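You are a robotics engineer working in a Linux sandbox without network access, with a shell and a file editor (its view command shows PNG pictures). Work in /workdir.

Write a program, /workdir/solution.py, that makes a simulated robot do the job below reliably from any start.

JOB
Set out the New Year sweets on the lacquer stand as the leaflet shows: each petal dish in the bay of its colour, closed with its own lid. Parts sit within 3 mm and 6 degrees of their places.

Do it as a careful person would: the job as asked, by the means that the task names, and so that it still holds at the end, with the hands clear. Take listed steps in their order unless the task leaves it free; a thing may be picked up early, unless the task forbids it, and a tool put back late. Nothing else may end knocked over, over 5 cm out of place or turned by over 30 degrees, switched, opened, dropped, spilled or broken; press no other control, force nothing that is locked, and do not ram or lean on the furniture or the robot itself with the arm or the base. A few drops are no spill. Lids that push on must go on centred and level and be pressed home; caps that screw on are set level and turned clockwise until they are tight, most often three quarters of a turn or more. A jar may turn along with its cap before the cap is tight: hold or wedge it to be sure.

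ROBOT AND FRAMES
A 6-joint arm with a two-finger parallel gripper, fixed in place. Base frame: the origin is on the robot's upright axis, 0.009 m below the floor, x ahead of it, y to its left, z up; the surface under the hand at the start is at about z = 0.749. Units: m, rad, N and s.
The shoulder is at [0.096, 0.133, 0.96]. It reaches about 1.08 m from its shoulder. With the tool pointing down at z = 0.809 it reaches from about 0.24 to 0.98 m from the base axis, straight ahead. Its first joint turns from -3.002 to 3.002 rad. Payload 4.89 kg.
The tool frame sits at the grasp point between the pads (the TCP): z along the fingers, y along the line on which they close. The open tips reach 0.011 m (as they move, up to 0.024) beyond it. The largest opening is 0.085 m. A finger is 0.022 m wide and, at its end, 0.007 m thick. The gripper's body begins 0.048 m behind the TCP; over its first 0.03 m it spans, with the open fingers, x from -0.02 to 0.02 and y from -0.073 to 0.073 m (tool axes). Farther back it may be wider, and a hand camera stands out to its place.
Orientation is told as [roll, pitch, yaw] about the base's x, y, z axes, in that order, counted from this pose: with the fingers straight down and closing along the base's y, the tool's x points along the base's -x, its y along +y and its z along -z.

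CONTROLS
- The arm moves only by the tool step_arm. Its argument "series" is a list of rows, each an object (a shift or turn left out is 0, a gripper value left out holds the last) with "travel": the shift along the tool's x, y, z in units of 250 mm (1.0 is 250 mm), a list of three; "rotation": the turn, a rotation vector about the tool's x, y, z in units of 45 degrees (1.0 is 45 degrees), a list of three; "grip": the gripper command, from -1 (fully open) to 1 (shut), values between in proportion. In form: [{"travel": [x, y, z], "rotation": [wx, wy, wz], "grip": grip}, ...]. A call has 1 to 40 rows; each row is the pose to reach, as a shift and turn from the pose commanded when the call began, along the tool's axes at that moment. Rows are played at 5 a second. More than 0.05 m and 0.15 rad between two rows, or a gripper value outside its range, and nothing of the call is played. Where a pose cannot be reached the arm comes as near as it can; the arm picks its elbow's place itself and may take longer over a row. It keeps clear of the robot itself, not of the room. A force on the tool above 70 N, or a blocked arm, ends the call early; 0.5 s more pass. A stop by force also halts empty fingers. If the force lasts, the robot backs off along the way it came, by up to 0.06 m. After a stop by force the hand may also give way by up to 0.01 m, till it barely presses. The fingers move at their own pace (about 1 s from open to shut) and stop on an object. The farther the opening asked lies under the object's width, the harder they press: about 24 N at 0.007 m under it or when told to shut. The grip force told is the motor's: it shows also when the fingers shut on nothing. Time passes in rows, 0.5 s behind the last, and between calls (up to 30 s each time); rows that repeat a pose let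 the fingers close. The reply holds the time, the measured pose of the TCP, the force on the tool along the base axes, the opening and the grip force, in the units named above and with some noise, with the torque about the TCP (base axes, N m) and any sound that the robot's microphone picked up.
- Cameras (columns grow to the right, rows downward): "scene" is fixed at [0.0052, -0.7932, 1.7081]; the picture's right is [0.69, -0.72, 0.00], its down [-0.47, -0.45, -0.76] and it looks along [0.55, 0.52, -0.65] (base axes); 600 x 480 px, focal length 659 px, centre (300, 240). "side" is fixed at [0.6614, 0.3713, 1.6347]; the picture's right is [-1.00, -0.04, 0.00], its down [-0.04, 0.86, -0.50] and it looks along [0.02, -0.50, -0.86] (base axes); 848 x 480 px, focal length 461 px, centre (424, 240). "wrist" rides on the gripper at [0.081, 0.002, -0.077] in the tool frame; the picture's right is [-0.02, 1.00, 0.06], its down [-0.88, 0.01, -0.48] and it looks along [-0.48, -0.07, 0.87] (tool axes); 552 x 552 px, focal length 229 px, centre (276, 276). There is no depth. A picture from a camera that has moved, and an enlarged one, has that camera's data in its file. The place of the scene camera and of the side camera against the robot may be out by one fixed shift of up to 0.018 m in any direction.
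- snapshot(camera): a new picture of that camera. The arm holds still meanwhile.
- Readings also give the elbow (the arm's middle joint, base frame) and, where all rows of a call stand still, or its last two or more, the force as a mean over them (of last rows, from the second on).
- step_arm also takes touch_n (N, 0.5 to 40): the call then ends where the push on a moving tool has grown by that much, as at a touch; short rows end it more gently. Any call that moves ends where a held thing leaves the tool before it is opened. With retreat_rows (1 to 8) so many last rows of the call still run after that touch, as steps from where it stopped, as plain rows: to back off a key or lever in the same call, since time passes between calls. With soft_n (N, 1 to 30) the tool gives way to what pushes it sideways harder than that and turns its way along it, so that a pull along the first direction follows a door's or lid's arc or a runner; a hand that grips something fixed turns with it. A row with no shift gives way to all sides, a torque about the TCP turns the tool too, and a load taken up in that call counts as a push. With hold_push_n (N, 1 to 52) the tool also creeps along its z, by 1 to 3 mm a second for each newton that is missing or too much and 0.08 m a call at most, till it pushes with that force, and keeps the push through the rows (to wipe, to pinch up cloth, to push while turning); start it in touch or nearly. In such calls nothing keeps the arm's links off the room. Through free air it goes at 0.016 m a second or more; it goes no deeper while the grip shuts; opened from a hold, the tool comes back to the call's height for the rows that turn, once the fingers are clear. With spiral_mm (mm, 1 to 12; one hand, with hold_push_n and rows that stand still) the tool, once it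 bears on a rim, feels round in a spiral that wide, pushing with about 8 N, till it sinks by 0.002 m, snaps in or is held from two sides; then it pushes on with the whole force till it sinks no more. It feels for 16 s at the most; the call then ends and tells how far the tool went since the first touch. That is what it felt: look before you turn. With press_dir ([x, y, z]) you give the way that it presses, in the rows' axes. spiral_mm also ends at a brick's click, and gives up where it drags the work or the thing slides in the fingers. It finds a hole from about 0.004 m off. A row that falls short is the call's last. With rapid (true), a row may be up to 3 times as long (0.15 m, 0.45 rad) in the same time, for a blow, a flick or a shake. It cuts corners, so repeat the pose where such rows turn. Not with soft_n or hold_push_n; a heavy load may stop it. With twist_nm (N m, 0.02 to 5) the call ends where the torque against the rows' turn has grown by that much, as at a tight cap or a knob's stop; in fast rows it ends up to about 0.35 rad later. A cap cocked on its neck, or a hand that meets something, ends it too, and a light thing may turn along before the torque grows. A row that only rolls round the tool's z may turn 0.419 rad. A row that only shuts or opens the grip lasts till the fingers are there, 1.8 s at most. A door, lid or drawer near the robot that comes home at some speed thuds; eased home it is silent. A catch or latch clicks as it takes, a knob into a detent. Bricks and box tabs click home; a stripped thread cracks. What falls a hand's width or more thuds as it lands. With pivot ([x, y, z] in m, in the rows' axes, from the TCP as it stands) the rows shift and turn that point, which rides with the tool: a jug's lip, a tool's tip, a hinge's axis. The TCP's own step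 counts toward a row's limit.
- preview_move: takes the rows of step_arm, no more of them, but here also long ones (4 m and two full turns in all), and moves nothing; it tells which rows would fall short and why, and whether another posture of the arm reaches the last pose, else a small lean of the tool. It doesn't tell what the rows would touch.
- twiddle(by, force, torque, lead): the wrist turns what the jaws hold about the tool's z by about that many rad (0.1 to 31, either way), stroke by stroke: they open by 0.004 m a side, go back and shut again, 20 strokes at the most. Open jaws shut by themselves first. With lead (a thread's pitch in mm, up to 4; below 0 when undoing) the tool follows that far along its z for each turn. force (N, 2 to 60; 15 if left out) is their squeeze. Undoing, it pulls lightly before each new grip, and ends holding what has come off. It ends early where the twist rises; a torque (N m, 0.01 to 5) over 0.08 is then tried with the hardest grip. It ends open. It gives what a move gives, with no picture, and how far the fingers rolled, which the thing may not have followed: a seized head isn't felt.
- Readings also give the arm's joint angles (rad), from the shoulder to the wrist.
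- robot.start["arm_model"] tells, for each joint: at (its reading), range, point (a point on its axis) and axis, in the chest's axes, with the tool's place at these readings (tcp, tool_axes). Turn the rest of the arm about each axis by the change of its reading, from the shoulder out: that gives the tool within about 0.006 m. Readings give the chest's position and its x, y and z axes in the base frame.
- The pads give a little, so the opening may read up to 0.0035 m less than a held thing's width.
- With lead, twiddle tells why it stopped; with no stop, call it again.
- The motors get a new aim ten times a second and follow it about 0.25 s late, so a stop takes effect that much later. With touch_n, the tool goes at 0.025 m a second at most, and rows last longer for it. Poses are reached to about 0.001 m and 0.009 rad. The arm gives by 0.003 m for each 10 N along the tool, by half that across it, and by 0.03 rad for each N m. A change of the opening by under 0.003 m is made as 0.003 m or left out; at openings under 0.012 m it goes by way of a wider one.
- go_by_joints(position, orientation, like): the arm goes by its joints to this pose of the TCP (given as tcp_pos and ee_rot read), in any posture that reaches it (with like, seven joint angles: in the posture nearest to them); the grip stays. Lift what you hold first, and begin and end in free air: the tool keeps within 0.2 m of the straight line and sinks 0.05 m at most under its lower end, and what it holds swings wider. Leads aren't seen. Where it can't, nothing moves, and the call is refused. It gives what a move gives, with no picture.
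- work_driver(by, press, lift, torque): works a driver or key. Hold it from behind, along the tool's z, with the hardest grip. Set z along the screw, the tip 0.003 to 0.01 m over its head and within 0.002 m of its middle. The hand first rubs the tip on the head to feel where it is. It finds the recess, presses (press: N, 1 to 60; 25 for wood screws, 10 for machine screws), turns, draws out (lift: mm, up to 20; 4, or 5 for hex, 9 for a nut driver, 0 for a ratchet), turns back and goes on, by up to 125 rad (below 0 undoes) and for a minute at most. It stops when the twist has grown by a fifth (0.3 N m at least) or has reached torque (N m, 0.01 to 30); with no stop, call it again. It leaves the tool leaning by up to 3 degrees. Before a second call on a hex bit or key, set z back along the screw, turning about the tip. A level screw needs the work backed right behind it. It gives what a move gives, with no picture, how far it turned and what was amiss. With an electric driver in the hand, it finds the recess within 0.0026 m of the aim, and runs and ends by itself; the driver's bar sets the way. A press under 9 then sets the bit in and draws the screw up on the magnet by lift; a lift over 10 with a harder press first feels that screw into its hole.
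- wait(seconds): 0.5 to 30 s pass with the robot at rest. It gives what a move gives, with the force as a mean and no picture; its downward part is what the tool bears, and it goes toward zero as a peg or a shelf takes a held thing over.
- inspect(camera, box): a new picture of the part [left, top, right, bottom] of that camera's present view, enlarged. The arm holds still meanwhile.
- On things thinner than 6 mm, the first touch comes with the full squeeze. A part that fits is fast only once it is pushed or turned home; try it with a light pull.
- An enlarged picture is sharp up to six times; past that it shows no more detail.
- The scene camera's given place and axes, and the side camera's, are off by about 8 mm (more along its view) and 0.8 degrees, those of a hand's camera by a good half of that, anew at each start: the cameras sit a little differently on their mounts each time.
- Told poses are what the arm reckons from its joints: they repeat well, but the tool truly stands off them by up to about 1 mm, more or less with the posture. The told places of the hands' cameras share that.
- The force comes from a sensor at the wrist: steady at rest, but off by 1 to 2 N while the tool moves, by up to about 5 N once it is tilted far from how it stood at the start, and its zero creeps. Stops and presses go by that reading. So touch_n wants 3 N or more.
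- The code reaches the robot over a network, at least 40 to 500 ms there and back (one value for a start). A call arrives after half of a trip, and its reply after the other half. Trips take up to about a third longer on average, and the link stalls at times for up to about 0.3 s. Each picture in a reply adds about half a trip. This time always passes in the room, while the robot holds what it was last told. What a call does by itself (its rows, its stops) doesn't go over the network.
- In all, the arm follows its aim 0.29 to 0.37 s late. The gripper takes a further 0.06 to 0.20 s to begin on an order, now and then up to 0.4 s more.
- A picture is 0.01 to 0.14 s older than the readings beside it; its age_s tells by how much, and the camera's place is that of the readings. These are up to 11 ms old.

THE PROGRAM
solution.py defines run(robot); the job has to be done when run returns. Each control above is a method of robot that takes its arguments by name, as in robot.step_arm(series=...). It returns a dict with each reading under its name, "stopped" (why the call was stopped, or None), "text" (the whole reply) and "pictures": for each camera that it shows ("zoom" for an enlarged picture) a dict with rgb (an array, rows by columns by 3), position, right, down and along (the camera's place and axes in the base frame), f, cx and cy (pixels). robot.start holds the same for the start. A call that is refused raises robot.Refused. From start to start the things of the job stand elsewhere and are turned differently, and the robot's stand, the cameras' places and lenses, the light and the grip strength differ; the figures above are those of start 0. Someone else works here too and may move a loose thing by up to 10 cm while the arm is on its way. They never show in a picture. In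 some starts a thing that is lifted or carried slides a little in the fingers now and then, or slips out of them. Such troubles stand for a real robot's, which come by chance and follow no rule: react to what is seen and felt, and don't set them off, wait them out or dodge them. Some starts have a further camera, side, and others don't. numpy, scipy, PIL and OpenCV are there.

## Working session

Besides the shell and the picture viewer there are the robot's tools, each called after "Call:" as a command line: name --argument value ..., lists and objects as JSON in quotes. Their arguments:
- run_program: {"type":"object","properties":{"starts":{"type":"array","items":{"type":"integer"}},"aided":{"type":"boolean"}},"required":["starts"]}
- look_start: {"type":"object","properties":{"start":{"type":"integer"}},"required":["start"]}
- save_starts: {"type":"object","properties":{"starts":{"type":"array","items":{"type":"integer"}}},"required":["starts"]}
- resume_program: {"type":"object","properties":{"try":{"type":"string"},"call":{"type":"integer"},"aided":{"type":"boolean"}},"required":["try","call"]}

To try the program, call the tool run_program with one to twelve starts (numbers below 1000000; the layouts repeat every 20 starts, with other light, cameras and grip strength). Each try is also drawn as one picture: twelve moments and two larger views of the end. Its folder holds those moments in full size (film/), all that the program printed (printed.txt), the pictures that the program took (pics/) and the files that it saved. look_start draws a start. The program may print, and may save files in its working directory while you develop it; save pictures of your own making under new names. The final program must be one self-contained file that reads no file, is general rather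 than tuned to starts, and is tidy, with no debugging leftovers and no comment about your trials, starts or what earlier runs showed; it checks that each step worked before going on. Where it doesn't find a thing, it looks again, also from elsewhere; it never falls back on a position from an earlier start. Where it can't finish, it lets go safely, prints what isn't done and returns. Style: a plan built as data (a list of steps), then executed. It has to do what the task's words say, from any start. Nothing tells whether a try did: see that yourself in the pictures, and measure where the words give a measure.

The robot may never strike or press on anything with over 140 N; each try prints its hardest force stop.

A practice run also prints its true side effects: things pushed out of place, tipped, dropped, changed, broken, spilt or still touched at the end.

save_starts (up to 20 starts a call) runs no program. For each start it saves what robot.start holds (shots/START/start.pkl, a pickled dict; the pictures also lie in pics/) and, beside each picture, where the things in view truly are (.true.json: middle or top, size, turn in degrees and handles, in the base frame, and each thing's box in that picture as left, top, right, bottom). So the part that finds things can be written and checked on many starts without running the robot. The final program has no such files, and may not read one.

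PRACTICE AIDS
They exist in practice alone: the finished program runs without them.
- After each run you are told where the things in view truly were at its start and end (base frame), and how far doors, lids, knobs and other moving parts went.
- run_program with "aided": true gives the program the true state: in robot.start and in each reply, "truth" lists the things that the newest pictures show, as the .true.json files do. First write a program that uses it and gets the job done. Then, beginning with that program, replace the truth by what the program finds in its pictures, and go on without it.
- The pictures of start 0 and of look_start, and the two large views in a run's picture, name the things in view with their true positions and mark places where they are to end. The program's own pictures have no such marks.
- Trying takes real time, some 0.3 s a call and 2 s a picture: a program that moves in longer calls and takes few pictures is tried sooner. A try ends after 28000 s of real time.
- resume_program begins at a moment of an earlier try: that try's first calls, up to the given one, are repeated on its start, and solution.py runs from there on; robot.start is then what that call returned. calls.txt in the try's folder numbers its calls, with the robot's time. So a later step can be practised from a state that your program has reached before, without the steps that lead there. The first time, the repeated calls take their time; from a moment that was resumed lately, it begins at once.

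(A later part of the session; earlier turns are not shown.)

Call:
run_program --starts '[0,1,2,3,5,8]' --aided true

```text
start 0: the program ran to its end; ended at 399 s after 274 calls; force stops 0; side effects: none; picture: runs/006_start0/film.png
truly, at the start (base frame, m): lacquer sweets stand middle [0.655, -0.121, 0.762], turned -99.0 degrees; pink petal dish middle [0.415, -0.196, 0.768], turned -49.0 degrees; pink petal lid middle [0.79, -0.375, 0.765], turned -178.0 degrees; yellow petal dish middle [0.643, -0.353, 0.768], turned 42.0 degrees; yellow petal lid middle [0.579, 0.211, 0.765], turned 62.0 degrees; green petal dish middle [0.832, -0.275, 0.768], turned -57.0 degrees; green petal lid middle [0.877, -0.105, 0.765], turned -92.0 degrees; blue petal dish middle [0.809, 0.178, 0.768], turned 143.0 degrees; blue petal lid middle [0.9, 0.088, 0.765], turned -139.0 degrees; white petal dish middle [0.673, 0.098, 0.768], turned 4.0 degrees; white petal lid middle [0.69, -0.481, 0.765], turned 153.0 degrees
truly, at the end (base frame, m): lacquer sweets stand middle [0.655, -0.121, 0.762], turned -99.0 degrees; pink petal dish middle [0.735, -0.134, 0.784], turned -10.0 degrees; pink petal lid middle [0.735, -0.133, 0.813], turned -10.0 degrees; yellow petal dish middle [0.692, -0.049, 0.784], turned 63.0 degrees; yellow petal lid middle [0.691, -0.049, 0.813], turned 63.0 degrees; green petal dish middle [0.598, -0.064, 0.784], turned 135.0 degrees; green petal lid middle [0.598, -0.065, 0.813], turned 135.0 degrees; blue petal dish middle [0.583, -0.157, 0.784], turned -153.0 degrees; blue petal lid middle [0.583, -0.157, 0.813], turned -153.0 degrees; white petal dish middle [0.668, -0.2, 0.784], turned -81.0 degrees; white petal lid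 middle [0.668, -0.2, 0.813], turned -81.0 degrees
] F [0.8, 0.4, -0.5]
[247 361s]    stopped: stopped in row 14: the force on the tool changed by as much as was asked; the commanded pose now lies on the row's line, as far along as the tool got [1.0, 0.4, 0.9] 0.0156
[247 361s]   press True err [-0.23, -0.14, -0.26] [-0.36, -0.12, -0.13] F [1.0, 0.4, 0.9]
[250 364s]    fit fit_stand 0.98 [655.2, -121.0, 749.1] yaw 62.8 tilt 0.0
[251 364s]    fit check_seat 0.94 [691.2, -49.5, 797.2] yaw 62.6 tilt 0.2
[251 364s]   SEAT the yellow lid [-0.45, 0.56] -0.2 ([0.691, -0.049, 0.813], 63.0, 0)
[251 364s] == lid pink
[251 364s]   grasp twist 0.0 lean 0.0 room 11.3
[254 374s]    fit sight 0.97 [790.4, -374.8, 749.4] yaw -177.9 tilt 0.0
[257 378s]    fit sight 0.96 [790.7, -374.8, 749.5] yaw -178.0 tilt 0.0
[259 380s]    fit fit_askew 0.96 [790.8, -374.4, 749.5] yaw -178.0 tilt 0.2
[259 380s]   hold [8.4, -0.3, 41.6] [0.0, 0.7, 0.3] gap 0.0156 ([0.79, -0.375, 0.765], -178.0, 0)
[262 387s]    fit fit_stand 0.95 [655.2, -120.9, 749.0] yaw 62.8 tilt 0.0
[263 387s]    fit fit_askew 0.96 [734.7, -133.7, 848.7] yaw -9.9 tilt 0.5
[263 387s]   hold [8.3, -0.3, 41.8] [-0.0, 0.6, 0.3] gap 0.0156 ([0.735, -0.134, 0.864], -10.0, 0)
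[265 389s]    fit fit_stand 0.94 [655.0, -121.0, 749.0] yaw 62.9 tilt 0.0
[266 389s]    fit fit_askew 0.95 [734.4, -134.3, 808.7] yaw -9.4 tilt 0.4
[266 389s]   hold [8.3, -0.3, 41.7] [0.0, 0.7, 0.4] gap 0.0156 ([0.735, -0.134, 0.824], -9.0, 1)
[266 389s]   press before err [0.34, -0.81, 11.68] [-0.22, 0.03, 0.14] F [0.7, 0.1, -0.3]
[267 393s]    stopped: stopped in row 13: the force on the tool changed by as much as was asked; the commanded pose now lies on the row's line, as far along as the tool got [0.9, 0.5, 0.9] 0.0156
[267 393s]   press True err [0.14, 0.37, 0.08] [-0.22, 0.03, 0.14] F [0.9, 0.5, 0.9]
[270 396s]    fit fit_stand 0.95 [655.1, -120.7, 749.1] yaw 62.8 tilt 0.0
[271 396s]    fit check_seat 0.97 [734.5, -132.8, 797.4] yaw -9.6 tilt 0.3
[271 396s]   SEAT the pink lid [-0.23, 0.72] -0.4 ([0.735, -0.133, 0.813], -10.0, 0)
All five dishes are set out and closed.
[272 399s] cpu 25
END pink dish 0.8 z 0.784 yaw -1.0 tilt 0
END yellow dish 0.7 z 0.784 yaw 0.0 tilt 0
END green dish 0.2 z 0.784 yaw 0.0 tilt 0
END blue dish 0.6 z 0.784 yaw 0.0 tilt 0
END white dish 0.6 z 0.784 yaw 0.0 tilt 0
END pink lid 0.8 z 0.813 yaw -1.0 tilt 0
END yellow lid 0.6 z 0.813 yaw 0.0 tilt 0
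END green lid 0.8 z 0.813 yaw 0.0 tilt 0
END blue lid 0.6 z 0.813 yaw 0.0 tilt 0
END white lid 0.6 z 0.813 yaw 0.0 tilt 0

start 1: the program ran to its end; ended at 971 s after 723 calls; force stops 0; side effects: none; picture: runs/006_start1/film.png
truly, at the start (base frame, m): lacquer sweets stand middle [0.589, 0.361, 0.753], turned -38.0 degrees; pink petal dish middle [0.4, 0.477, 0.758], turned 22.0 degrees; pink petal lid middle [0.838, 0.231, 0.756], turned 112.0 degrees; yellow petal dish middle [0.687, 0.105, 0.758], turned -173.0 degrees; yellow petal lid middle [0.235, 0.532, 0.756], turned -127.0 degrees; green petal dish middle [0.628, 0.002, 0.758], turned 76.0 degrees; green petal lid middle [0.677, 0.538, 0.756], turned 142.0 degrees; blue petal dish middle [0.358, 0.58, 0.758], turned -78.0 degrees; blue petal lid middle [0.788, 0.06, 0.756], turned -129.0 degrees; white petal dish middle [0.565, 0.666, 0.758], turned 82.0 degrees; white petal lid middle [0.836, 0.352, 0.756], turned 113.0 degrees
truly, at the end (base frame, m): lacquer sweets stand middle [0.589, 0.361, 0.753], turned -38.0 degrees; pink petal dish middle [0.64, 0.426, 0.776], turned 52.0 degrees; pink petal lid middle [0.64, 0.426, 0.804], turned 52.0 degrees; yellow petal dish middle [0.544, 0.43, 0.776], turned 124.0 degrees; yellow petal lid middle [0.544, 0.43, 0.804], turned 124.0 degrees; green petal dish middle [0.628, 0.002, 0.758], turned 76.0 degrees; green petal lid middle [0.677, 0.538, 0.756], turned 142.0 degrees; blue petal dish middle [0.587, 0.279, 0.776], turned -92.0 degrees; blue petal lid middle [0.587, 0.28, 0.804], turned -92.0 degrees; white petal dish middle [0.565, 0.666, 0.758], turned 82.0 degrees; white petal lid middle [0.836, 0.352,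 0.756], turned 113.0 degrees
    stopped: stopped in row 14: the force on the tool changed by as much as was asked; the commanded pose now lies on the row's line, as far along as the tool got [1.5, 0.7, 0.9] 0.0161
[697 939s]   press True err [-0.05, 0.07, 0.25] [-0.16, 0.02, -0.16] F [1.5, 0.7, 0.9]
[700 942s]    fit fit_stand 0.96 [589.4, 361.3, 739.1] yaw 51.6 tilt 0.0
[701 942s]    fit check_seat 0.97 [544.3, 429.9, 788.1] yaw 123.6 tilt 0.2
[701 942s]   SEAT the yellow lid [0.07, -0.29] 0.1 ([0.544, 0.43, 0.804], 124.0, 0)
[701 942s] == lid pink
[701 942s]   grasp twist 0.0 lean 0.0 room 11.5
[703 946s]    fit sight 0.99 [837.4, 231.1, 739.0] yaw 112.1 tilt 0.0
[706 950s]    fit sight 0.94 [837.7, 230.9, 739.0] yaw 112.0 tilt 0.0
[708 952s]    fit fit_askew 1.0 [837.5, 230.8, 739.3] yaw 112.1 tilt 0.2
[708 952s]   hold [7.5, -0.3, 41.3] [-0.0, 0.1, -0.2] gap 0.0161 ([0.838, 0.231, 0.756], 112.0, 0)
[711 957s]    fit fit_stand 0.92 [589.7, 361.2, 739.2] yaw 51.5 tilt 0.0
[712 957s]    fit fit_askew 0.95 [638.8, 424.9, 839.9] yaw 52.0 tilt 0.4
[712 957s]   hold [7.5, -0.2, 41.4] [-0.0, 0.0, 0.1] gap 0.0161 ([0.639, 0.425, 0.856], 52.0, 1)
[714 959s]    fit fit_stand 0.93 [589.4, 361.0, 739.1] yaw 51.5 tilt 0.0
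[715 959s]    fit fit_askew 0.95 [639.5, 425.2, 799.6] yaw 51.5 tilt 0.4
[715 959s]   hold [7.5, -0.2, 41.4] [-0.0, 0.1, -0.3] gap 0.0161 ([0.64, 0.426, 0.816], 52.0, 0)
[715 959s]   press before err [0.23, 0.0, 11.97] [-0.27, 0.19, -0.13] F [0.3, 0.2, -0.8]
[716 963s]    stopped: stopped in row 14: the force on the tool changed by as much as was asked; the commanded pose now lies on the row's line, as far along as the tool got [0.9, 0.7, -0.1] 0.0161
[716 963s]   press True err [0.17, -0.12, 0.46] [-0.15, 0.13, -0.13] F [0.9, 0.7, -0.1]
[719 966s]    fit fit_stand 0.92 [589.5, 361.0, 739.1] yaw 51.5 tilt 0.0
[720 966s]    fit check_seat 0.88 [639.6, 425.3, 788.3] yaw 51.5 tilt 0.4
[720 966s]   SEAT the pink lid [-0.59, 0.82] -0.0 ([0.64, 0.426, 0.804], 52.0, 0)
Not set out: the white dish, the green dish, the white lid, the green lid.
[721 970s] cpu 75
END pink dish 0.3 z 0.776 yaw 0.0 tilt 0
END yellow dish 1.3 z 0.776 yaw 0.0 tilt 0
END green dish 356.5 z 0.758 yaw -120.0 tilt 0
END blue dish 0.9 z 0.776 yaw 0.0 tilt 0
END white dish 348.3 z 0.758 yaw 102.0 tilt 0
END pink lid 0.3 z 0.804 yaw 0.0 tilt 0
END yellow lid 1.3 z 0.804 yaw 0.0 tilt 0
END green lid 260.5 z 0.756 yaw -54.0 tilt 0
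END blue lid 1.6 z 0.804 yaw 0.0 tilt 0
END white lid 170.6 z 0.756 yaw 133.0 tilt 0

start 2: the program ran to its end; ended at 423 s after 249 calls; force stops 0; side effects: none; picture: runs/006_start2/film.png
truly, at the start (base frame, m): lacquer sweets stand middle [0.632, -0.084, 0.75], turned 92.0 degrees; pink petal dish middle [0.633, 0.146, 0.755], turned -26.0 degrees; pink petal lid middle [0.539, -0.315, 0.752], turned -2.0 degrees; yellow petal dish middle [0.673, -0.362, 0.755], turned 81.0 degrees; yellow petal lid middle [0.571, 0.252, 0.752], turned -89.0 degrees; green petal dish middle [0.883, 0.245, 0.755], turned 151.0 degrees; green petal lid middle [0.933, 0.111, 0.752], turned 124.0 degrees; blue petal dish middle [0.822, -0.463, 0.755], turned -34.0 degrees; blue petal lid middle [0.893, -0.068, 0.752], turned 3.0 degrees; white petal dish middle [0.806, 0.095, 0.755], turned 174.0 degrees; white petal lid middle [0.844, -0.361, 0.752], turned -23.0 degrees
truly, at the end (base frame, m): lacquer sweets stand middle [0.632, -0.084, 0.75], turned 92.0 degrees; pink petal dish middle [0.552, -0.087, 0.772], turned -178.0 degrees; pink petal lid middle [0.552, -0.087, 0.8], turned -178.0 degrees; yellow petal dish middle [0.61, -0.162, 0.772], turned -106.0 degrees; yellow petal lid middle [0.61, -0.161, 0.8], turned -106.0 degrees; green petal dish middle [0.699, -0.129, 0.772], turned -34.0 degrees; green petal lid middle [0.699, -0.129, 0.8], turned -34.0 degrees; blue petal dish middle [0.695, -0.034, 0.772], turned 38.0 degrees; blue petal lid middle [0.695, -0.034, 0.8], turned 38.0 degrees; white petal dish middle [0.605, -0.009, 0.772], turned 110.0 degrees; white petal lid middle [0.605, -0.009, 0.8], turned 110.0 degrees
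0.25, -0.1] F [-0.7, 0.2, -0.3]
[222 378s]    stopped: stopped in row 14: the force on the tool changed by as much as was asked; the commanded pose now lies on the row's line, as far along as the tool got [-0.1, 0.2, 0.4] 0.0156
[222 378s]   press True err [-0.62, 0.15, 0.52] [-0.07, -0.07, -0.1] F [-0.1, 0.2, 0.4]
[225 382s]    fit fit_stand 0.97 [632.3, -84.3, 736.1] yaw 37.7 tilt 0.0
[226 382s]    fit check_seat 0.99 [610.5, -161.1, 784.5] yaw -106.3 tilt 0.2
[226 382s]   SEAT the yellow lid [-0.86, 0.61] -0.0 ([0.61, -0.161, 0.8], -106.0, 0)
[226 382s] == lid pink
[226 382s]   grasp twist 0.0 lean 0.0 room 13.1
[228 387s]    fit sight 0.94 [538.1, -315.3, 735.9] yaw -2.0 tilt 0.0
[231 392s]    fit sight 0.91 [538.1, -315.2, 736.2] yaw -1.9 tilt 0.0
[233 394s]    fit fit_askew 0.93 [538.1, -315.0, 736.2] yaw -1.9 tilt 0.2
[233 394s]   hold [7.1, -0.3, 41.7] [-0.2, 0.1, -0.5] gap 0.0156 ([0.539, -0.315, 0.752], -2.0, 0)
[237 404s]    fit fit_stand 0.98 [632.2, -84.5, 735.9] yaw 37.8 tilt 0.0
[238 404s]    fit fit_askew 0.95 [553.3, -87.0, 836.1] yaw -178.7 tilt 0.4
[238 404s]   hold [6.7, -0.3, 42.2] [-0.3, -0.2, -0.1] gap 0.0156 ([0.553, -0.087, 0.852], -179.0, 0)
[240 407s]    fit fit_stand 0.99 [632.3, -84.2, 735.6] yaw 37.7 tilt 0.0
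[241 407s]    fit fit_askew 0.98 [551.8, -87.2, 796.1] yaw -178.2 tilt 0.3
[241 407s]   hold [6.9, -0.3, 42.0] [-0.2, -0.1, -0.3] gap 0.0156 ([0.552, -0.087, 0.812], -178.0, 0)
[241 407s]   press before err [0.34, 0.39, 12.86] [-0.28, 0.14, 0.04] F [0.5, 0.1, 0.0]
[242 412s]    stopped: stopped in row 14: the force on the tool changed by as much as was asked; the commanded pose now lies on the row's line, as far along as the tool got [-0.3, 0.1, 0.6] 0.0156
[242 412s]   press True err [0.27, -0.05, 0.55] [-0.05, 0.08, 0.1] F [-0.3, 0.1, 0.6]
[245 415s]    fit fit_stand 0.99 [632.2, -84.4, 736.1] yaw 37.7 tilt 0.0
[246 415s]    fit check_seat 0.93 [552.1, -87.1, 784.6] yaw -178.3 tilt 0.3
[246 415s]   SEAT the pink lid [-0.59, 0.33] 0.0 ([0.552, -0.087, 0.8], -178.0, 0)
All five dishes are set out and closed.
[247 422s] cpu 23
END pink dish 0.9 z 0.772 yaw 0.0 tilt 0
END yellow dish 0.4 z 0.772 yaw 0.0 tilt 0
END green dish 0.3 z 0.772 yaw 0.0 tilt 0
END blue dish 0.8 z 0.772 yaw 0.0 tilt 0
END white dish 1.3 z 0.772 yaw 0.0 tilt 0
END pink lid 0.9 z 0.8 yaw 0.0 tilt 0
END yellow lid 0.9 z 0.8 yaw 0.0 tilt 0
END green lid 0.3 z 0.8 yaw 0.0 tilt 0
END blue lid 0.8 z 0.8 yaw 0.0 tilt 0
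END white lid 1.3 z 0.8 yaw 0.0 tilt 0

start 3: the program ran to its end; ended at 441 s after 298 calls; force stops 0; side effects: none; picture: runs/006_start3/film.png
truly, at the start (base frame, m): lacquer sweets stand middle [0.609, 0.272, 0.748], turned -55.0 degrees; pink petal dish middle [0.484, 0.471, 0.753], turned 34.0 degrees; pink petal lid middle [0.693, 0.001, 0.75], turned 109.0 degrees; yellow petal dish middle [0.934, 0.173, 0.753], turned 163.0 degrees; yellow petal lid middle [0.852, -0.019, 0.75], turned -149.0 degrees; green petal dish middle [0.78, 0.109, 0.753], turned -113.0 degrees; green petal lid middle [0.367, 0.668, 0.75], turned 161.0 degrees; blue petal dish middle [0.746, -0.088, 0.753], turned -68.0 degrees; blue petal lid middle [0.538, 0.694, 0.75], turned 119.0 degrees; white petal dish middle [0.539, 0.576, 0.753], turned 6.0 degrees; white petal lid middle [0.713, 0.466, 0.75], turned -23.0 degrees
truly, at the end (base frame, m): lacquer sweets stand middle [0.609, 0.272, 0.748], turned -55.0 degrees; pink petal dish middle [0.669, 0.314, 0.768], turned 35.0 degrees; pink petal lid middle [0.669, 0.314, 0.793], turned 35.0 degrees; yellow petal dish middle [0.587, 0.342, 0.768], turned 107.0 degrees; yellow petal lid middle [0.587, 0.342, 0.793], turned 107.0 degrees; green petal dish middle [0.536, 0.274, 0.768], turned 179.0 degrees; green petal lid middle [0.536, 0.274, 0.793], turned 179.0 degrees; blue petal dish middle [0.585, 0.204, 0.768], turned -109.0 degrees; blue petal lid middle [0.586, 0.204, 0.793], turned -109.0 degrees; white petal dish middle [0.666, 0.229, 0.768], turned -37.0 degrees; white petal lid middle [0.666, 0.229, 0.793], turned -37.0 degrees
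3] [0.12, -0.38, 0.28] F [-0.2, -0.5, 0.2]
[271 405s]    stopped: stopped in row 13: the force on the tool changed by as much as was asked; the commanded pose now lies on the row's line, as far along as the tool got [-0.3, -0.2, 0.2] 0.0141
[271 405s]   press True err [0.21, -0.48, -0.23] [-0.25, -0.0, -0.17] F [-0.3, -0.2, 0.2]
[274 409s]    fit fit_stand 0.99 [608.5, 271.5, 735.6] yaw 34.9 tilt 0.0
[275 409s]    fit check_seat 0.96 [586.9, 341.0, 778.7] yaw 106.8 tilt 0.3
[275 409s]   SEAT the yellow lid [-0.08, 0.38] -0.1 ([0.587, 0.342, 0.793], 107.0, 0)
[275 409s] == lid pink
[275 409s]   grasp twist 0.0 lean 0.0 room 16.1
[277 413s]    fit sight 0.99 [691.7, 1.1, 735.5] yaw 109.2 tilt 0.0
[280 417s]    fit sight 0.92 [691.7, 0.7, 735.6] yaw 109.3 tilt 0.0
[283 421s]    fit fit_askew 0.93 [691.2, 0.5, 735.8] yaw 109.4 tilt 0.5
[283 421s]   hold [6.5, 0.3, 39.9] [0.1, -0.0, 0.2] gap 0.0141 ([0.692, 0.001, 0.75], 109.0, 0)
[286 426s]    fit fit_stand 0.97 [608.2, 271.6, 735.3] yaw 34.9 tilt 0.0
[287 426s]    fit fit_askew 0.97 [667.9, 313.3, 826.6] yaw 39.8 tilt 1.0
[287 426s]   hold [6.1, -0.4, 42.3] [5.5, -0.7, -0.3] gap 0.0141 ([0.668, 0.314, 0.841], 40.0, 1)
[289 429s]    fit fit_stand 0.99 [608.2, 271.5, 735.6] yaw 34.9 tilt 0.0
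[290 429s]    fit fit_askew 0.95 [667.7, 313.1, 789.5] yaw 34.8 tilt 0.1
[290 429s]   hold [6.2, -0.3, 42.3] [5.4, -0.7, -0.1] gap 0.0141 ([0.668, 0.314, 0.804], 35.0, 0)
[290 429s]   press before err [0.07, 0.06, 10.58] [0.09, -0.13, 0.22] F [-0.5, 0.1, 0.5]
[291 432s]    stopped: stopped in row 12: the force on the tool changed by as much as was asked; the commanded pose now lies on the row's line, as far along as the tool got [0.8, -0.5, 1.6] 0.0141
[291 432s]   press True err [0.18, 0.07, -0.2] [-0.01, -0.0, 0.33] F [0.8, -0.5, 1.6]
[294 436s]    fit fit_stand 0.97 [608.4, 271.6, 735.5] yaw 34.9 tilt 0.0
[295 436s]    fit check_seat 0.91 [668.0, 313.3, 778.7] yaw 35.0 tilt 0.3
[295 436s]   SEAT the pink lid [-0.05, 0.14] 0.1 ([0.669, 0.314, 0.793], 35.0, 0)
All five dishes are set out and closed.
[296 440s] cpu 27
END pink dish 0.5 z 0.768 yaw 0.0 tilt 0
END yellow dish 0.8 z 0.768 yaw 0.0 tilt 0
END green dish 0.8 z 0.768 yaw 0.0 tilt 0
END blue dish 0.9 z 0.768 yaw 0.0 tilt 0
END white dish 1.4 z 0.768 yaw 0.0 tilt 0
END pink lid 0.5 z 0.793 yaw 0.0 tilt 0
END yellow lid 0.8 z 0.793 yaw 0.0 tilt 0
END green lid 0.8 z 0.793 yaw 0.0 tilt 0
END blue lid 1.1 z 0.793 yaw 0.0 tilt 0
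END white lid 1.4 z 0.793 yaw 0.0 tilt 0

start 5: the program ran to its end; ended at 801 s after 484 calls; force stops 0; side effects: none; picture: runs/006_start5/film.png
truly, at the start (base frame, m): lacquer sweets stand middle [0.41, 0.394, 0.753], turned 65.0 degrees; pink petal dish middle [0.671, 0.089, 0.758], turned -77.0 degrees; pink petal lid middle [0.543, 0.235, 0.755], turned 72.0 degrees; yellow petal dish middle [0.507, 0.658, 0.758], turned 105.0 degrees; yellow petal lid middle [0.423, 0.748, 0.755], turned 145.0 degrees; green petal dish middle [0.279, 0.723, 0.758], turned -112.0 degrees; green petal lid middle [0.814, 0.278, 0.755], turned 179.0 degrees; blue petal dish middle [0.2, 0.708, 0.758], turned -141.0 degrees; blue petal lid middle [0.228, 0.574, 0.755], turned -88.0 degrees; white petal dish middle [0.672, 0.338, 0.758], turned -118.0 degrees; white petal lid middle [0.608, 0.591, 0.755], turned 94.0 degrees
truly, at the end (base frame, m): lacquer sweets stand middle [0.41, 0.394, 0.753], turned 65.0 degrees; pink petal dish middle [0.343, 0.425, 0.773], turned 155.0 degrees; pink petal lid middle [0.343, 0.425, 0.799], turned 155.0 degrees; yellow petal dish middle [0.36, 0.34, 0.773], turned -133.0 degrees; yellow petal lid middle [0.36, 0.34, 0.799], turned -133.0 degrees; green petal dish middle [0.231, 0.759, 0.76], turned -125.0 degrees; green petal lid middle [0.814, 0.278, 0.755], turned 179.0 degrees; blue petal dish middle [0.482, 0.408, 0.773], turned 11.0 degrees; blue petal lid middle [0.481, 0.409, 0.799], turned 11.0 degrees; white petal dish middle [0.418, 0.467, 0.773], turned 83.0 degrees; white petal lid middle [0.418, 0.467, 0.799], turned 83.0 degrees
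04] F [-0.2, -0.4, -0.4]
[457 759s]    stopped: stopped in row 13: the force on the tool changed by as much as was asked; the commanded pose now lies on the row's line, as far along as the tool got [-0.2, 0.1, 1.0] 0.0144
[457 759s]   press True err [0.46, 0.19, -0.66] [-0.02, 0.1, -0.04] F [-0.2, 0.1, 1.0]
[460 763s]    fit fit_stand 0.98 [410.2, 394.1, 740.9] yaw 10.9 tilt 0.0
[461 763s]    fit check_seat 0.97 [360.3, 339.9, 784.4] yaw -132.8 tilt 0.3
[461 763s]   SEAT the yellow lid [-0.2, 0.52] 0.3 ([0.36, 0.34, 0.799], -133.0, 0)
[461 763s] == lid pink
[461 763s]   grasp twist 0.0 lean 0.0 room 15.8
[464 771s]    fit sight 0.93 [543.0, 235.2, 740.6] yaw 71.5 tilt 0.0
[467 776s]    fit sight 0.95 [542.9, 235.4, 740.8] yaw 71.5 tilt 0.0
[469 778s]    fit fit_askew 0.95 [542.7, 235.2, 741.1] yaw 71.5 tilt 0.3
[469 778s]   hold [6.2, -0.4, 40.2] [0.2, 0.3, -0.3] gap 0.0144 ([0.542, 0.235, 0.755], 72.0, 0)
[472 784s]    fit fit_stand 0.98 [409.9, 394.2, 740.6] yaw 10.9 tilt 0.0
[473 784s]    fit fit_askew 1.0 [343.0, 426.2, 833.8] yaw 154.9 tilt 0.4
[473 784s]   hold [6.2, -0.5, 40.2] [0.2, 0.2, -0.5] gap 0.0144 ([0.343, 0.426, 0.848], 155.0, 0)
[475 787s]    fit fit_stand 0.92 [410.1, 393.9, 741.0] yaw 10.9 tilt 0.0
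[476 787s]    fit fit_askew 0.98 [343.0, 425.1, 796.1] yaw 155.2 tilt 0.2
[476 787s]   hold [6.2, -0.5, 40.2] [0.1, 0.3, -0.4] gap 0.0144 ([0.343, 0.425, 0.81], 155.0, 0)
[476 787s]   press before err [-0.4, -0.5, 10.59] [-0.18, -0.13, 0.05] F [-0.7, -0.6, -1.0]
[477 791s]    stopped: stopped in row 12: the force on the tool changed by as much as was asked; the commanded pose now lies on the row's line, as far along as the tool got [-0.7, -0.6, 0.6] 0.0144
[477 791s]   press True err [-0.12, -0.14, 0.2] [0.22, 0.04, 0.05] F [-0.7, -0.6, 0.6]
[480 795s]    fit fit_stand 0.96 [409.8, 394.2, 740.5] yaw 10.9 tilt 0.0
[481 795s]    fit check_seat 0.97 [343.0, 425.2, 784.3] yaw 155.3 tilt 0.2
[481 795s]   SEAT the pink lid [-0.11, 0.22] 0.4 ([0.343, 0.425, 0.799], 155.0, 0)
Not set out: the green dish, the green lid.
[482 800s] cpu 45
END pink dish 0.3 z 0.773 yaw 0.0 tilt 0
END yellow dish 0.3 z 0.773 yaw 0.0 tilt 0
END green dish 480.1 z 0.76 yaw -64.0 tilt 90
END blue dish 0.3 z 0.773 yaw 0.0 tilt 0
END white dish 1.0 z 0.773 yaw 0.0 tilt 0
END pink lid 0.3 z 0.799 yaw 0.0 tilt 0
END yellow lid 0.3 z 0.799 yaw 0.0 tilt 0
END green lid 371.9 z 0.755 yaw -120.0 tilt 0
END blue lid 1.6 z 0.799 yaw 0.0 tilt 0
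END white lid 1.0 z 0.799 yaw 0.0 tilt 0

start 8: the program ran to its end; ended at 1090 s after 625 calls; force stops 0; side effects: none; picture: runs/006_start8/film.png
truly, at the start (base frame, m): lacquer sweets stand middle [0.503, 0.439, 0.748], turned -46.0 degrees; pink petal dish middle [0.509, 0.844, 0.753], turned 98.0 degrees; pink petal lid middle [0.749, 0.53, 0.75], turned 138.0 degrees; yellow petal dish middle [0.379, 0.677, 0.753], turned -47.0 degrees; yellow petal lid middle [0.463, 0.184, 0.75], turned 48.0 degrees; green petal dish middle [0.302, 0.575, 0.753], turned -6.0 degrees; green petal lid middle [0.702, 0.291, 0.75], turned -119.0 degrees; blue petal dish middle [0.788, 0.265, 0.753], turned 64.0 degrees; blue petal lid middle [0.66, 0.611, 0.75], turned -15.0 degrees; white petal dish middle [0.166, 0.683, 0.753], turned -7.0 degrees; white petal lid middle [0.945, 0.276, 0.75], turned -47.0 degrees
truly, at the end (base frame, m): lacquer sweets stand middle [0.503, 0.439, 0.748], turned -46.0 degrees; pink petal dish middle [0.556, 0.492, 0.769], turned 44.0 degrees; pink petal lid middle [0.555, 0.492, 0.795], turned 44.0 degrees; yellow petal dish middle [0.47, 0.506, 0.769], turned 116.0 degrees; yellow petal lid middle [0.47, 0.506, 0.795], turned 116.0 degrees; green petal dish middle [0.412, 0.437, 0.777], turned 148.0 degrees; green petal lid middle [0.702, 0.291, 0.75], turned -119.0 degrees; blue petal dish middle [0.49, 0.367, 0.769], turned -99.0 degrees; blue petal lid middle [0.49, 0.367, 0.795], turned -100.0 degrees; white petal dish middle [0.568, 0.405, 0.769], turned -28.0 degrees; white petal lid middle [0.568, 0.405, 0.795], turned -28.0 degrees
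1.1]
[599 1049s]    stopped: stopped in row 13: the force on the tool changed by as much as was asked; the commanded pose now lies on the row's line, as far along as the tool got [0.1, -0.5, 0.2] 0.0143
[599 1049s]   press True err [-0.04, -0.66, -0.07] [-0.1, 0.02, 0.33] F [0.1, -0.5, 0.2]
[602 1053s]    fit fit_stand 0.79 [502.6, 439.7, 735.7] yaw 44.6 tilt 0.0
[603 1053s]    fit check_seat 0.96 [469.9, 506.3, 780.0] yaw 116.5 tilt 0.2
[603 1053s]   SEAT the yellow lid [-0.05, -0.49] -0.0 ([0.47, 0.506, 0.795], 116.0, 0)
[603 1053s] == lid pink
[603 1053s]   grasp twist 0.0 lean 0.0 room 16.2
[605 1058s]    fit sight 0.97 [749.2, 530.1, 735.9] yaw 137.8 tilt 0.0
[608 1063s]    fit sight 0.98 [749.1, 529.8, 735.8] yaw 137.9 tilt 0.0
[610 1066s]    fit fit_askew 0.98 [749.1, 529.7, 735.9] yaw 137.8 tilt 0.2
[610 1066s]   hold [7.1, 0.5, 40.7] [0.3, 0.1, 0.1] gap 0.0143 ([0.749, 0.53, 0.75], 138.0, 0)
[613 1072s]    fit fit_stand 0.97 [502.6, 439.7, 735.7] yaw 44.5 tilt 0.0
[614 1072s]    fit fit_askew 0.92 [555.4, 491.6, 828.7] yaw 44.8 tilt 1.2
[614 1072s]   hold [7.2, 0.3, 41.1] [0.4, 0.9, -0.8] gap 0.0143 ([0.556, 0.491, 0.844], 45.0, 0)
[616 1076s]    fit fit_stand 0.95 [502.6, 439.6, 735.8] yaw 44.5 tilt 0.0
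[617 1076s]    fit fit_askew 0.91 [555.1, 492.1, 791.3] yaw 44.1 tilt 0.6
[617 1076s]   hold [7.2, 0.4, 41.1] [0.3, 0.8, -0.2] gap 0.0143 ([0.556, 0.492, 0.806], 44.0, 1)
[617 1076s]   press before err [-0.17, -0.01, 11.06] [0.61, 0.04, -0.34] F [-0.1, -0.5, -0.8]
[618 1080s]    stopped: stopped in row 14: the force on the tool changed by as much as was asked; the commanded pose now lies on the row's line, as far along as the tool got [0.6, -0.8, 0.2] 0.0143
[618 1080s]   press True err [0.15, 0.11, -0.47] [0.09, -0.13, -0.29] F [0.6, -0.8, 0.2]
[621 1084s]    fit fit_stand 0.95 [502.8, 439.7, 736.0] yaw 44.6 tilt 0.0
[622 1084s]    fit check_seat 0.87 [555.0, 492.1, 780.5] yaw 44.3 tilt 0.3
[622 1084s]   SEAT the pink lid [-0.25, 0.69] -0.3 ([0.555, 0.492, 0.795], 44.0, 0)
Not set out: the green dish, the green lid.
[623 1089s] cpu 64
END pink dish 1.4 z 0.769 yaw 0.0 tilt 0
END yellow dish 0.3 z 0.769 yaw 0.0 tilt 0
END green dish 19.1 z 0.777 yaw -40.0 tilt 15
END blue dish 1.4 z 0.769 yaw 1.0 tilt 0
END white dish 1.3 z 0.769 yaw 0.0 tilt 0
END pink lid 2.0 z 0.795 yaw 0.0 tilt 0
END yellow lid 0.3 z 0.795 yaw 0.0 tilt 0
END green lid 305.5 z 0.75 yaw 53.0 tilt 0
END blue lid 1.4 z 0.795 yaw 0.0 tilt 0
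END white lid 1.3 z 0.795 yaw 0.0 tilt 0
```

```bash
cd /workdir; for s in 1 5 8; do echo "## $s"; grep -n "==\|Setting\|sound\|heard\|stand True" runs/006_start$s/printed.txt | cut -c1-160; grep -n stopped runs/006_start$s/printed.txt | grep -v "changed by as much" | cut -c1-220; done
```

```text
## 1
2:[21 39s] stand True [589.5, 361.1, 739.2] unit 1.0211 [-0.9, -0.5, 1.3]
33:[91 136s] == dish white
36:Setting out the white dish: it is not where it was.
47:Setting out the white dish: it is not where it was.
58:Setting out the white dish: it is not where it was.
69:Setting out the white dish: it is not where it was.
80:Setting out the white dish: it is not where it was.
91:Setting out the white dish: it is not where it was.
92:[179 226s] == dish blue
113:[201 255s] == dish green
142:Setting out the green dish: it is nowhere to be seen.
171:Setting out the green dish: it is nowhere to be seen.
200:Setting out the green dish: it is nowhere to be seen.
229:Setting out the green dish: it is nowhere to be seen.
258:Setting out the green dish: it is nowhere to be seen.
287:Setting out the green dish: it is nowhere to be seen.
288:[617 818s] == dish yellow
312:[643 856s] == dish pink
330:[662 883s] == lid white
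331:[662 883s] == lid blue
349:[681 910s] == lid green
350:[681 910s] == lid yellow
368:[701 942s] == lid pink
## 5
2:[21 42s] stand True [410.0, 394.3, 740.6] unit 0.918 [1.1, 0.4, -4.6]
15:[53 97s] == dish white
39:[79 137s] == dish blue
57:[99 172s] == dish green
64:Setting out the green dish: a move ended early (stopped in row 5: the held thing left the tool; the commanded pose is now the measured one).
74:Setting out the green dish: a move ended early (stopped in row 5: the held thing left the tool; the commanded pose is now the measured one).
78:Setting out the green dish: it is not where it was.
104:Setting out the green dish: it is nowhere to be seen.
130:Setting out the green dish: it is nowhere to be seen.
155:Setting out the green dish: it is nowhere to be seen.
156:[350 586s] == dish yellow
174:[370 621s] == dish pink
199:[397 662s] == lid white
217:[417 690s] == lid blue
235:[437 723s] == lid green
236:[437 723s] == lid yellow
257:[461 763s] == lid pink
63:[107 185s]    stopped: stopped in row 5: the held thing left the tool; the commanded pose is now the measured one [-0.5, 0.0, -0.8] 0.0388
64:Setting out the green dish: a move ended early (stopped in row 5: the held thing left the tool; the commanded pose is now the measured one).
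73:[122 223s]    stopped: stopped in row 5: the held thing left the tool; the commanded pose is now the measured one [-0.1, 0.1, -0.7] 0.0365
74:Setting out the green dish: a move ended early (stopped in row 5: the held thing left the tool; the commanded pose is now the measured one).
## 8
2:[21 45s] stand True [502.6, 439.7, 735.9] unit 0.9227 [0.7, 1.3, 5.9]
15:[54 109s] == dish white
19:Setting out the white dish: it is not where it was.
42:[88 164s] == dish blue
60:[107 197s] == dish green
67:Setting out the green dish: a move ended early (stopped in row 14: the held thing left the tool; the commanded pose is now the measured one).
93:Setting out the green dish: it is nowhere to be seen.
122:Setting out the green dish: it is nowhere to be seen.
151:Setting out the green dish: it is nowhere to be seen.
179:Setting out the green dish: it is nowhere to be seen.
208:Setting out the green dish: it is nowhere to be seen.
209:[508 895s] == dish yellow
227:[527 929s] == dish pink
245:[546 960s] == lid white
263:[565 990s] == lid blue
281:[584 1021s] == lid green
282:[584 1021s] == lid yellow
300:[603 1053s] == lid pink
66:[117 221s]    stopped: stopped in row 14: the held thing left the tool; the commanded pose is now the measured one [-0.2, -0.2, -0.2] 0.0
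67:Setting out the green dish: a move ended early (stopped in row 14: the held thing left the tool; the commanded pose is now the measured one).
```

```bash
cd /workdir && sed -n 1,50p runs/006_start1/printed.txt | cut -c1-170; echo; sed -n 57,80p runs/006_start5/printed.txt | cut -c1-170; echo; sed -n 15,28p runs/006_start8/printed.txt | cut -c1-170;  sed -n 60,70p runs/006_start8/printed.txt | cut -c1-170; ls runs/006_start5/pics | head -150 | tr '\n' ' '
```

```text
[3 8s]    fit measure_stand 0.86 [588.7, 361.5, 750.1] yaw 51.4 tilt 0.0
[21 39s] stand True [589.5, 361.1, 739.2] unit 1.0211 [-0.9, -0.5, 1.3]
[35 70s]    fit fit_on_table 0.97 [234.5, 531.8, 739.5] yaw -126.9 tilt 0.0
[36 70s]    fit fit_on_table 0.99 [357.8, 579.6, 739.0] yaw -77.8 tilt 0.0
[37 70s]    fit fit_on_table 0.49 [367.6, 588.8, 736.5] yaw -77.4 tilt 0.0
[38 70s]    fit fit_on_table 0.91 [399.1, 477.3, 739.0] yaw 22.3 tilt 0.0
[40 74s]    fit fit_on_table 0.97 [564.7, 666.0, 739.0] yaw 81.9 tilt 0.0
[42 76s]    fit fit_on_table 0.41 [1111.8, 994.2, 678.6] yaw 37.0 tilt 0.0
[44 78s]    fit fit_on_table 0.54 [947.6, 938.4, 721.1] yaw 95.9 tilt 0.0
[45 78s]    fit fit_on_table 0.99 [677.1, 538.3, 739.1] yaw 141.6 tilt 0.0
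[47 82s]    fit fit_on_table 0.98 [835.7, 351.7, 739.4] yaw 112.6 tilt 0.0
[48 82s]    fit fit_on_table 1.0 [837.4, 231.3, 739.2] yaw 112.0 tilt 0.0
[50 85s]    fit fit_on_table 0.55 [690.3, 108.6, 740.2] yaw -172.5 tilt 0.0
[51 85s]    fit fit_on_table 1.0 [687.3, 105.2, 739.4] yaw -173.3 tilt 0.0
[52 85s]    fit fit_on_table 0.98 [788.0, 60.2, 739.4] yaw -129.0 tilt 0.0
[53 85s]    fit fit_on_table 1.0 [627.5, 2.1, 739.3] yaw 75.8 tilt 0.0
[68 116s]    fit fit_on_table 0.97 [234.7, 531.8, 739.5] yaw -126.9 tilt 0.0
[69 116s]    fit fit_on_table 0.98 [357.9, 579.6, 738.9] yaw -77.7 tilt 0.0
[70 116s]    fit fit_on_table 0.91 [399.4, 477.3, 738.9] yaw 22.3 tilt 0.0
[72 120s]    fit fit_on_table 0.98 [564.5, 666.1, 739.1] yaw 81.9 tilt 0.0
[74 122s]    fit fit_on_table 0.33 [953.8, 902.7, 705.0] yaw -173.5 tilt 0.0
[76 124s]    fit fit_on_table 0.34 [917.7, 883.3, 701.6] yaw -173.0 tilt 0.0
[78 126s]    fit fit_on_table 0.41 [912.6, 806.8, 721.4] yaw -109.2 tilt 0.0
[79 126s]    fit fit_on_table 0.99 [677.1, 538.4, 739.3] yaw 141.6 tilt 0.0
[81 128s]    fit fit_on_table 0.35 [979.6, 728.7, 750.2] yaw -114.6 tilt 0.0
[83 131s]    fit fit_on_table 0.33 [945.6, 563.6, 704.6] yaw -151.8 tilt 0.0
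[85 133s]    fit fit_on_table 0.36 [907.3, 486.2, 755.2] yaw -108.0 tilt 0.0
[86 133s]    fit fit_on_table 0.98 [835.8, 351.5, 739.2] yaw 112.6 tilt 0.0
[87 133s]    fit fit_on_table 0.98 [837.5, 231.1, 739.0] yaw 112.0 tilt 0.0
[89 136s]    fit fit_on_table 1.0 [687.6, 104.7, 739.3] yaw -173.3 tilt 0.0
[90 136s]    fit fit_on_table 0.95 [788.2, 59.7, 739.3] yaw -129.0 tilt 0.0
[91 136s]    fit fit_on_table 1.0 [627.7, 1.7, 739.2] yaw 75.8 tilt 0.0
[91 136s] == dish white
[91 136s]   grasp twist -21.0 lean 0.0 room 20.6
[93 140s]    fit sight 0.99 [627.4, 1.9, 739.0] yaw 75.8 tilt 0.0
Setting out the white dish: it is not where it was.
[100 150s]    fit fit_on_table 0.99 [837.4, 231.1, 739.2] yaw 112.0 tilt 0.0
[101 150s]    fit fit_on_table 0.58 [837.3, 231.0, 710.6] yaw 112.0 tilt 0.0
[103 152s]    fit fit_on_table 0.57 [689.1, 108.1, 740.0] yaw -172.7 tilt 0.0
[104 152s]    fit fit_on_table 1.0 [687.2, 105.0, 739.4] yaw -173.3 tilt 0.0
[105 152s]    fit fit_on_table 0.97 [787.9, 60.0, 739.3] yaw -129.0 tilt 0.0
[106 152s]    fit fit_on_table 0.58 [787.8, 60.0, 710.9] yaw -129.0 tilt 0.0
[107 152s]    fit fit_on_table 1.0 [627.4, 1.9, 739.2] yaw 75.8 tilt 0.0
[108 152s]    fit fit_on_table 0.55 [626.5, -0.9, 753.0] yaw 75.8 tilt 0.0
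[108 152s]   grasp twist -21.0 lean 0.0 room 20.6
[110 156s]    fit sight 0.99 [627.2, 1.8, 739.1] yaw 75.8 tilt 0.0
Setting out the white dish: it is not where it was.
[117 166s]    fit fit_on_table 1.0 [837.3, 231.1, 739.2] yaw 112.0 tilt 0.0
[118 166s]    fit fit_on_table 0.58 [837.4, 231.1, 710.6] yaw 112.0 tilt 0.0
[120 169s]    fit fit_on_table 0.57 [689.4, 108.2, 740.3] yaw -172.6 tilt 0.0

[99 172s] == dish green
[99 172s]   grasp twist 21.0 lean 0.0 room 4.7
[101 177s]    fit sight 0.99 [279.3, 723.1, 740.3] yaw -112.4 tilt 0.0
[104 181s]    fit sight 0.96 [279.3, 723.0, 740.5] yaw -112.3 tilt 0.0
[106 183s]    fit fit_askew 0.97 [279.0, 723.0, 740.5] yaw -112.5 tilt 0.1
[106 183s]   hold [11.9, 4.3, 36.5] [-21.5, 0.2, 0.4] gap 0.0498 ([0.279, 0.723, 0.758], -112.0, 0)
[107 185s]    stopped: stopped in row 5: the held thing left the tool; the commanded pose is now the measured one [-0.5, 0.0, -0.8] 0.0388
Setting out the green dish: a move ended early (stopped in row 5: the held thing left the tool; the commanded pose is now the measured one).
[109 195s]    stopped: stopped in row 33: the force on the tool changed by as much as was asked; the commanded pose now lies on the row's line, as far along as the tool g
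[111 200s]   grasp twist 21.0 lean 0.0 room 9.5
[113 202s]    fit sight 0.98 [279.7, 720.4, 740.3] yaw -117.5 tilt 0.3
[113 202s]   grasp twist -21.0 lean 0.0 room 15.4
[116 214s]    fit sight 1.0 [279.2, 720.8, 740.3] yaw -117.3 tilt 0.3
[119 218s]    fit sight 0.97 [279.2, 720.5, 740.4] yaw -117.2 tilt 0.3
[121 221s]    fit fit_askew 0.98 [279.5, 720.4, 740.6] yaw -117.1 tilt 0.1
[121 221s]   hold [11.7, -4.7, 36.4] [21.3, 0.3, 0.2] gap 0.0498 ([0.28, 0.72, 0.758], -117.0, 0)
[122 223s]    stopped: stopped in row 5: the held thing left the tool; the commanded pose is now the measured one [-0.1, 0.1, -0.7] 0.0365
Setting out the green dish: a move ended early (stopped in row 5: the held thing left the tool; the commanded pose is now the measured one).
[126 237s]   grasp twist -21.0 lean 0.0 room 12.4
[128 239s]    fit sight 0.0 [278.1, 720.8, 735.3] yaw -117.1 tilt 0.3
[128 239s]    fit fit_on_table 0.28 [247.7, 760.9, 742.7] yaw 60.7 tilt 0.0
Setting out the green dish: it is not where it was.
[135 253s]    fit fit_on_table 0.64 [228.2, 574.6, 714.0] yaw -88.3 tilt 0.0
[136 253s]    fit fit_on_table 0.96 [228.1, 574.7, 739.8] yaw -88.4 tilt 0.0

[54 109s] == dish white
[54 109s]   grasp twist 21.0 lean 0.0 room 5.7
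[56 116s]    fit sight 0.15 [154.7, 685.3, 750.0] yaw 6.1 tilt 0.0
[56 116s]    fit fit_on_table 0.53 [226.3, 736.9, 701.6] yaw -5.0 tilt 0.0
Setting out the white dish: it is not where it was.
[62 125s]    fit fit_on_table 0.99 [226.5, 737.0, 736.1] yaw -4.9 tilt 0.0
[63 125s]    fit fit_on_table 0.55 [231.7, 742.6, 748.0] yaw -5.0 tilt 0.0
[65 130s]    fit fit_on_table 0.99 [301.8, 575.1, 735.9] yaw -5.4 tilt 0.0
[66 130s]    fit fit_on_table 0.6 [306.0, 582.6, 723.2] yaw -5.4 tilt 0.0
[68 133s]    fit fit_on_table 0.99 [379.2, 677.5, 735.7] yaw -47.2 tilt 0.0
[68 133s]   grasp twist 21.0 lean 0.0 room 4.0
[70 137s]    fit sight 0.98 [226.2, 736.6, 735.6] yaw -4.9 tilt 0.0
[73 142s]    fit sight 0.96 [226.4, 736.7, 735.4] yaw -4.9 tilt 0.0
[76 146s]    fit fit_askew 0.97 [226.0, 737.4, 735.5] yaw -4.2 tilt 0.0
[107 197s] == dish green
[107 197s]   grasp twist -21.0 lean 0.0 room 18.5
[109 202s]    fit sight 0.96 [302.2, 575.3, 735.1] yaw -5.4 tilt 0.0
[112 207s]    fit sight 0.99 [302.1, 575.1, 735.0] yaw -5.3 tilt 0.0
[114 210s]    fit fit_askew 0.99 [302.7, 576.1, 735.4] yaw -4.8 tilt 0.2
[114 210s]   hold [11.6, -4.0, 36.0] [21.7, -0.2, -0.1] gap 0.0499 ([0.302, 0.576, 0.753], -5.0, 0)
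[117 221s]    stopped: stopped in row 14: the held thing left the tool; the commanded pose is now the measured one [-0.2, -0.2, -0.2] 0.0
Setting out the green dish: a move ended early (stopped in row 14: the held thing left the tool; the commanded pose is now the measured one).
[124 234s]    fit fit_on_table 0.61 [659.7, 611.4, 709.8] yaw -14.6 tilt 0.0
[125 234s]    fit fit_on_table 0.99 [659.7, 611.4, 735.7] yaw -14.5 tilt 0.0
[127 238s]    fit fit_on_table 0.99 [463.1, 184.0, 735.9] yaw 48.5 tilt 0.0
000_scene.json 000_scene.png 000_side.json 000_side.png 000_wrist.json 000_wrist.png 004_zoom.json 004_zoom.png 008_zoom.json 008_zoom.png 012_zoom.json 012_zoom.png 016_zoom.json 016_zoom.png 020_zoom.json 020_zoom.png 024_zoom.json 024_zoom.png 028_zoom.json 028_zoom.png 031_wrist.json 031_wrist.png 033_wrist.json 033_wrist.png 036_wrist.json 036_wrist.png 038_wrist.json 038_wrist.png 041_wrist.json 041_wrist.png 043_wrist.json 043_wrist.png 044_zoom.json 044_zoom.png 047_zoom.json 047_zoom.png 050_zoom.json 050_zoom.png 051_zoom.json 051_zoom.png 053_zoom.json 053_zoom.png 056_zoom.json 056_zoom.png 057_zoom.json 057_zoom.png 059_zoom.json 059_zoom.png 060_zoom.json 060_zoom.png 063_zoom.json 063_zoom.png 065_zoom.json 065_zoom.png 068_zoom.json 068_zoom.png 071_zoom.json 071_zoom.png 074_zoom.json 074_zoom.png 077_zoom.json 077_zoom.png 082_zoom.json 082_zoom.png 083_zoom.json 083_zoom.png 086_zoom.json 086_zoom.png 087_zoom.json 087_zoom.png 089_zoom.json 089_zoom.png 090_zoom.json 090_zoom.png 092_zoom.json 092_zoom.png 093_zoom.json 093_zoom.png 098_zoom.json 098_zoom.png 099_zoom.json 099_zoom.png 102_zoom.json 102_zoom.png 105_zoom.json 105_zoom.png 107_zoom.json 107_zoom.png 113_zoom.json 113_zoom.png 114_zoom.json 114_zoom.png 116_zoom.json 116_zoom.png 117_zoom.json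 117_zoom.png 122_zoom.json 122_zoom.png 123_zoom.json 123_zoom.png 125_zoom.json 125_zoom.png 129_zoom.json 129_zoom.png 131_zoom.json 131_zoom.png 139_zoom.json 139_zoom.png 143_zoom.json 143_zoom.png 146_zoom.json 146_zoom.png 149_zoom.json 149_zoom.png 157_zoom.json 157_zoom.png 161_wrist.json 161_wrist.png 163_wrist.json 163_wrist.png 165_zoom.json 165_zoom.png 166_zoom.json 166_zoom.png 168_zoom.json 168_zoom.png 169_zoom.json 169_zoom.png 170_zoom.json 170_zoom.png 173_wrist.json 173_wrist.png 175_wrist.json 175_wrist.png 177_wrist.json 177_wrist.png 179_wrist.json 179_wrist.png 181_wrist.json 181_wrist.png 184_wrist.json 184_wrist.png 186_zoom.json 186_zoom.png 188_zoom.json 188_zoom.png 189_zoom.json 189_zoom.png 191_zoom.json 191_zoom.png 
```

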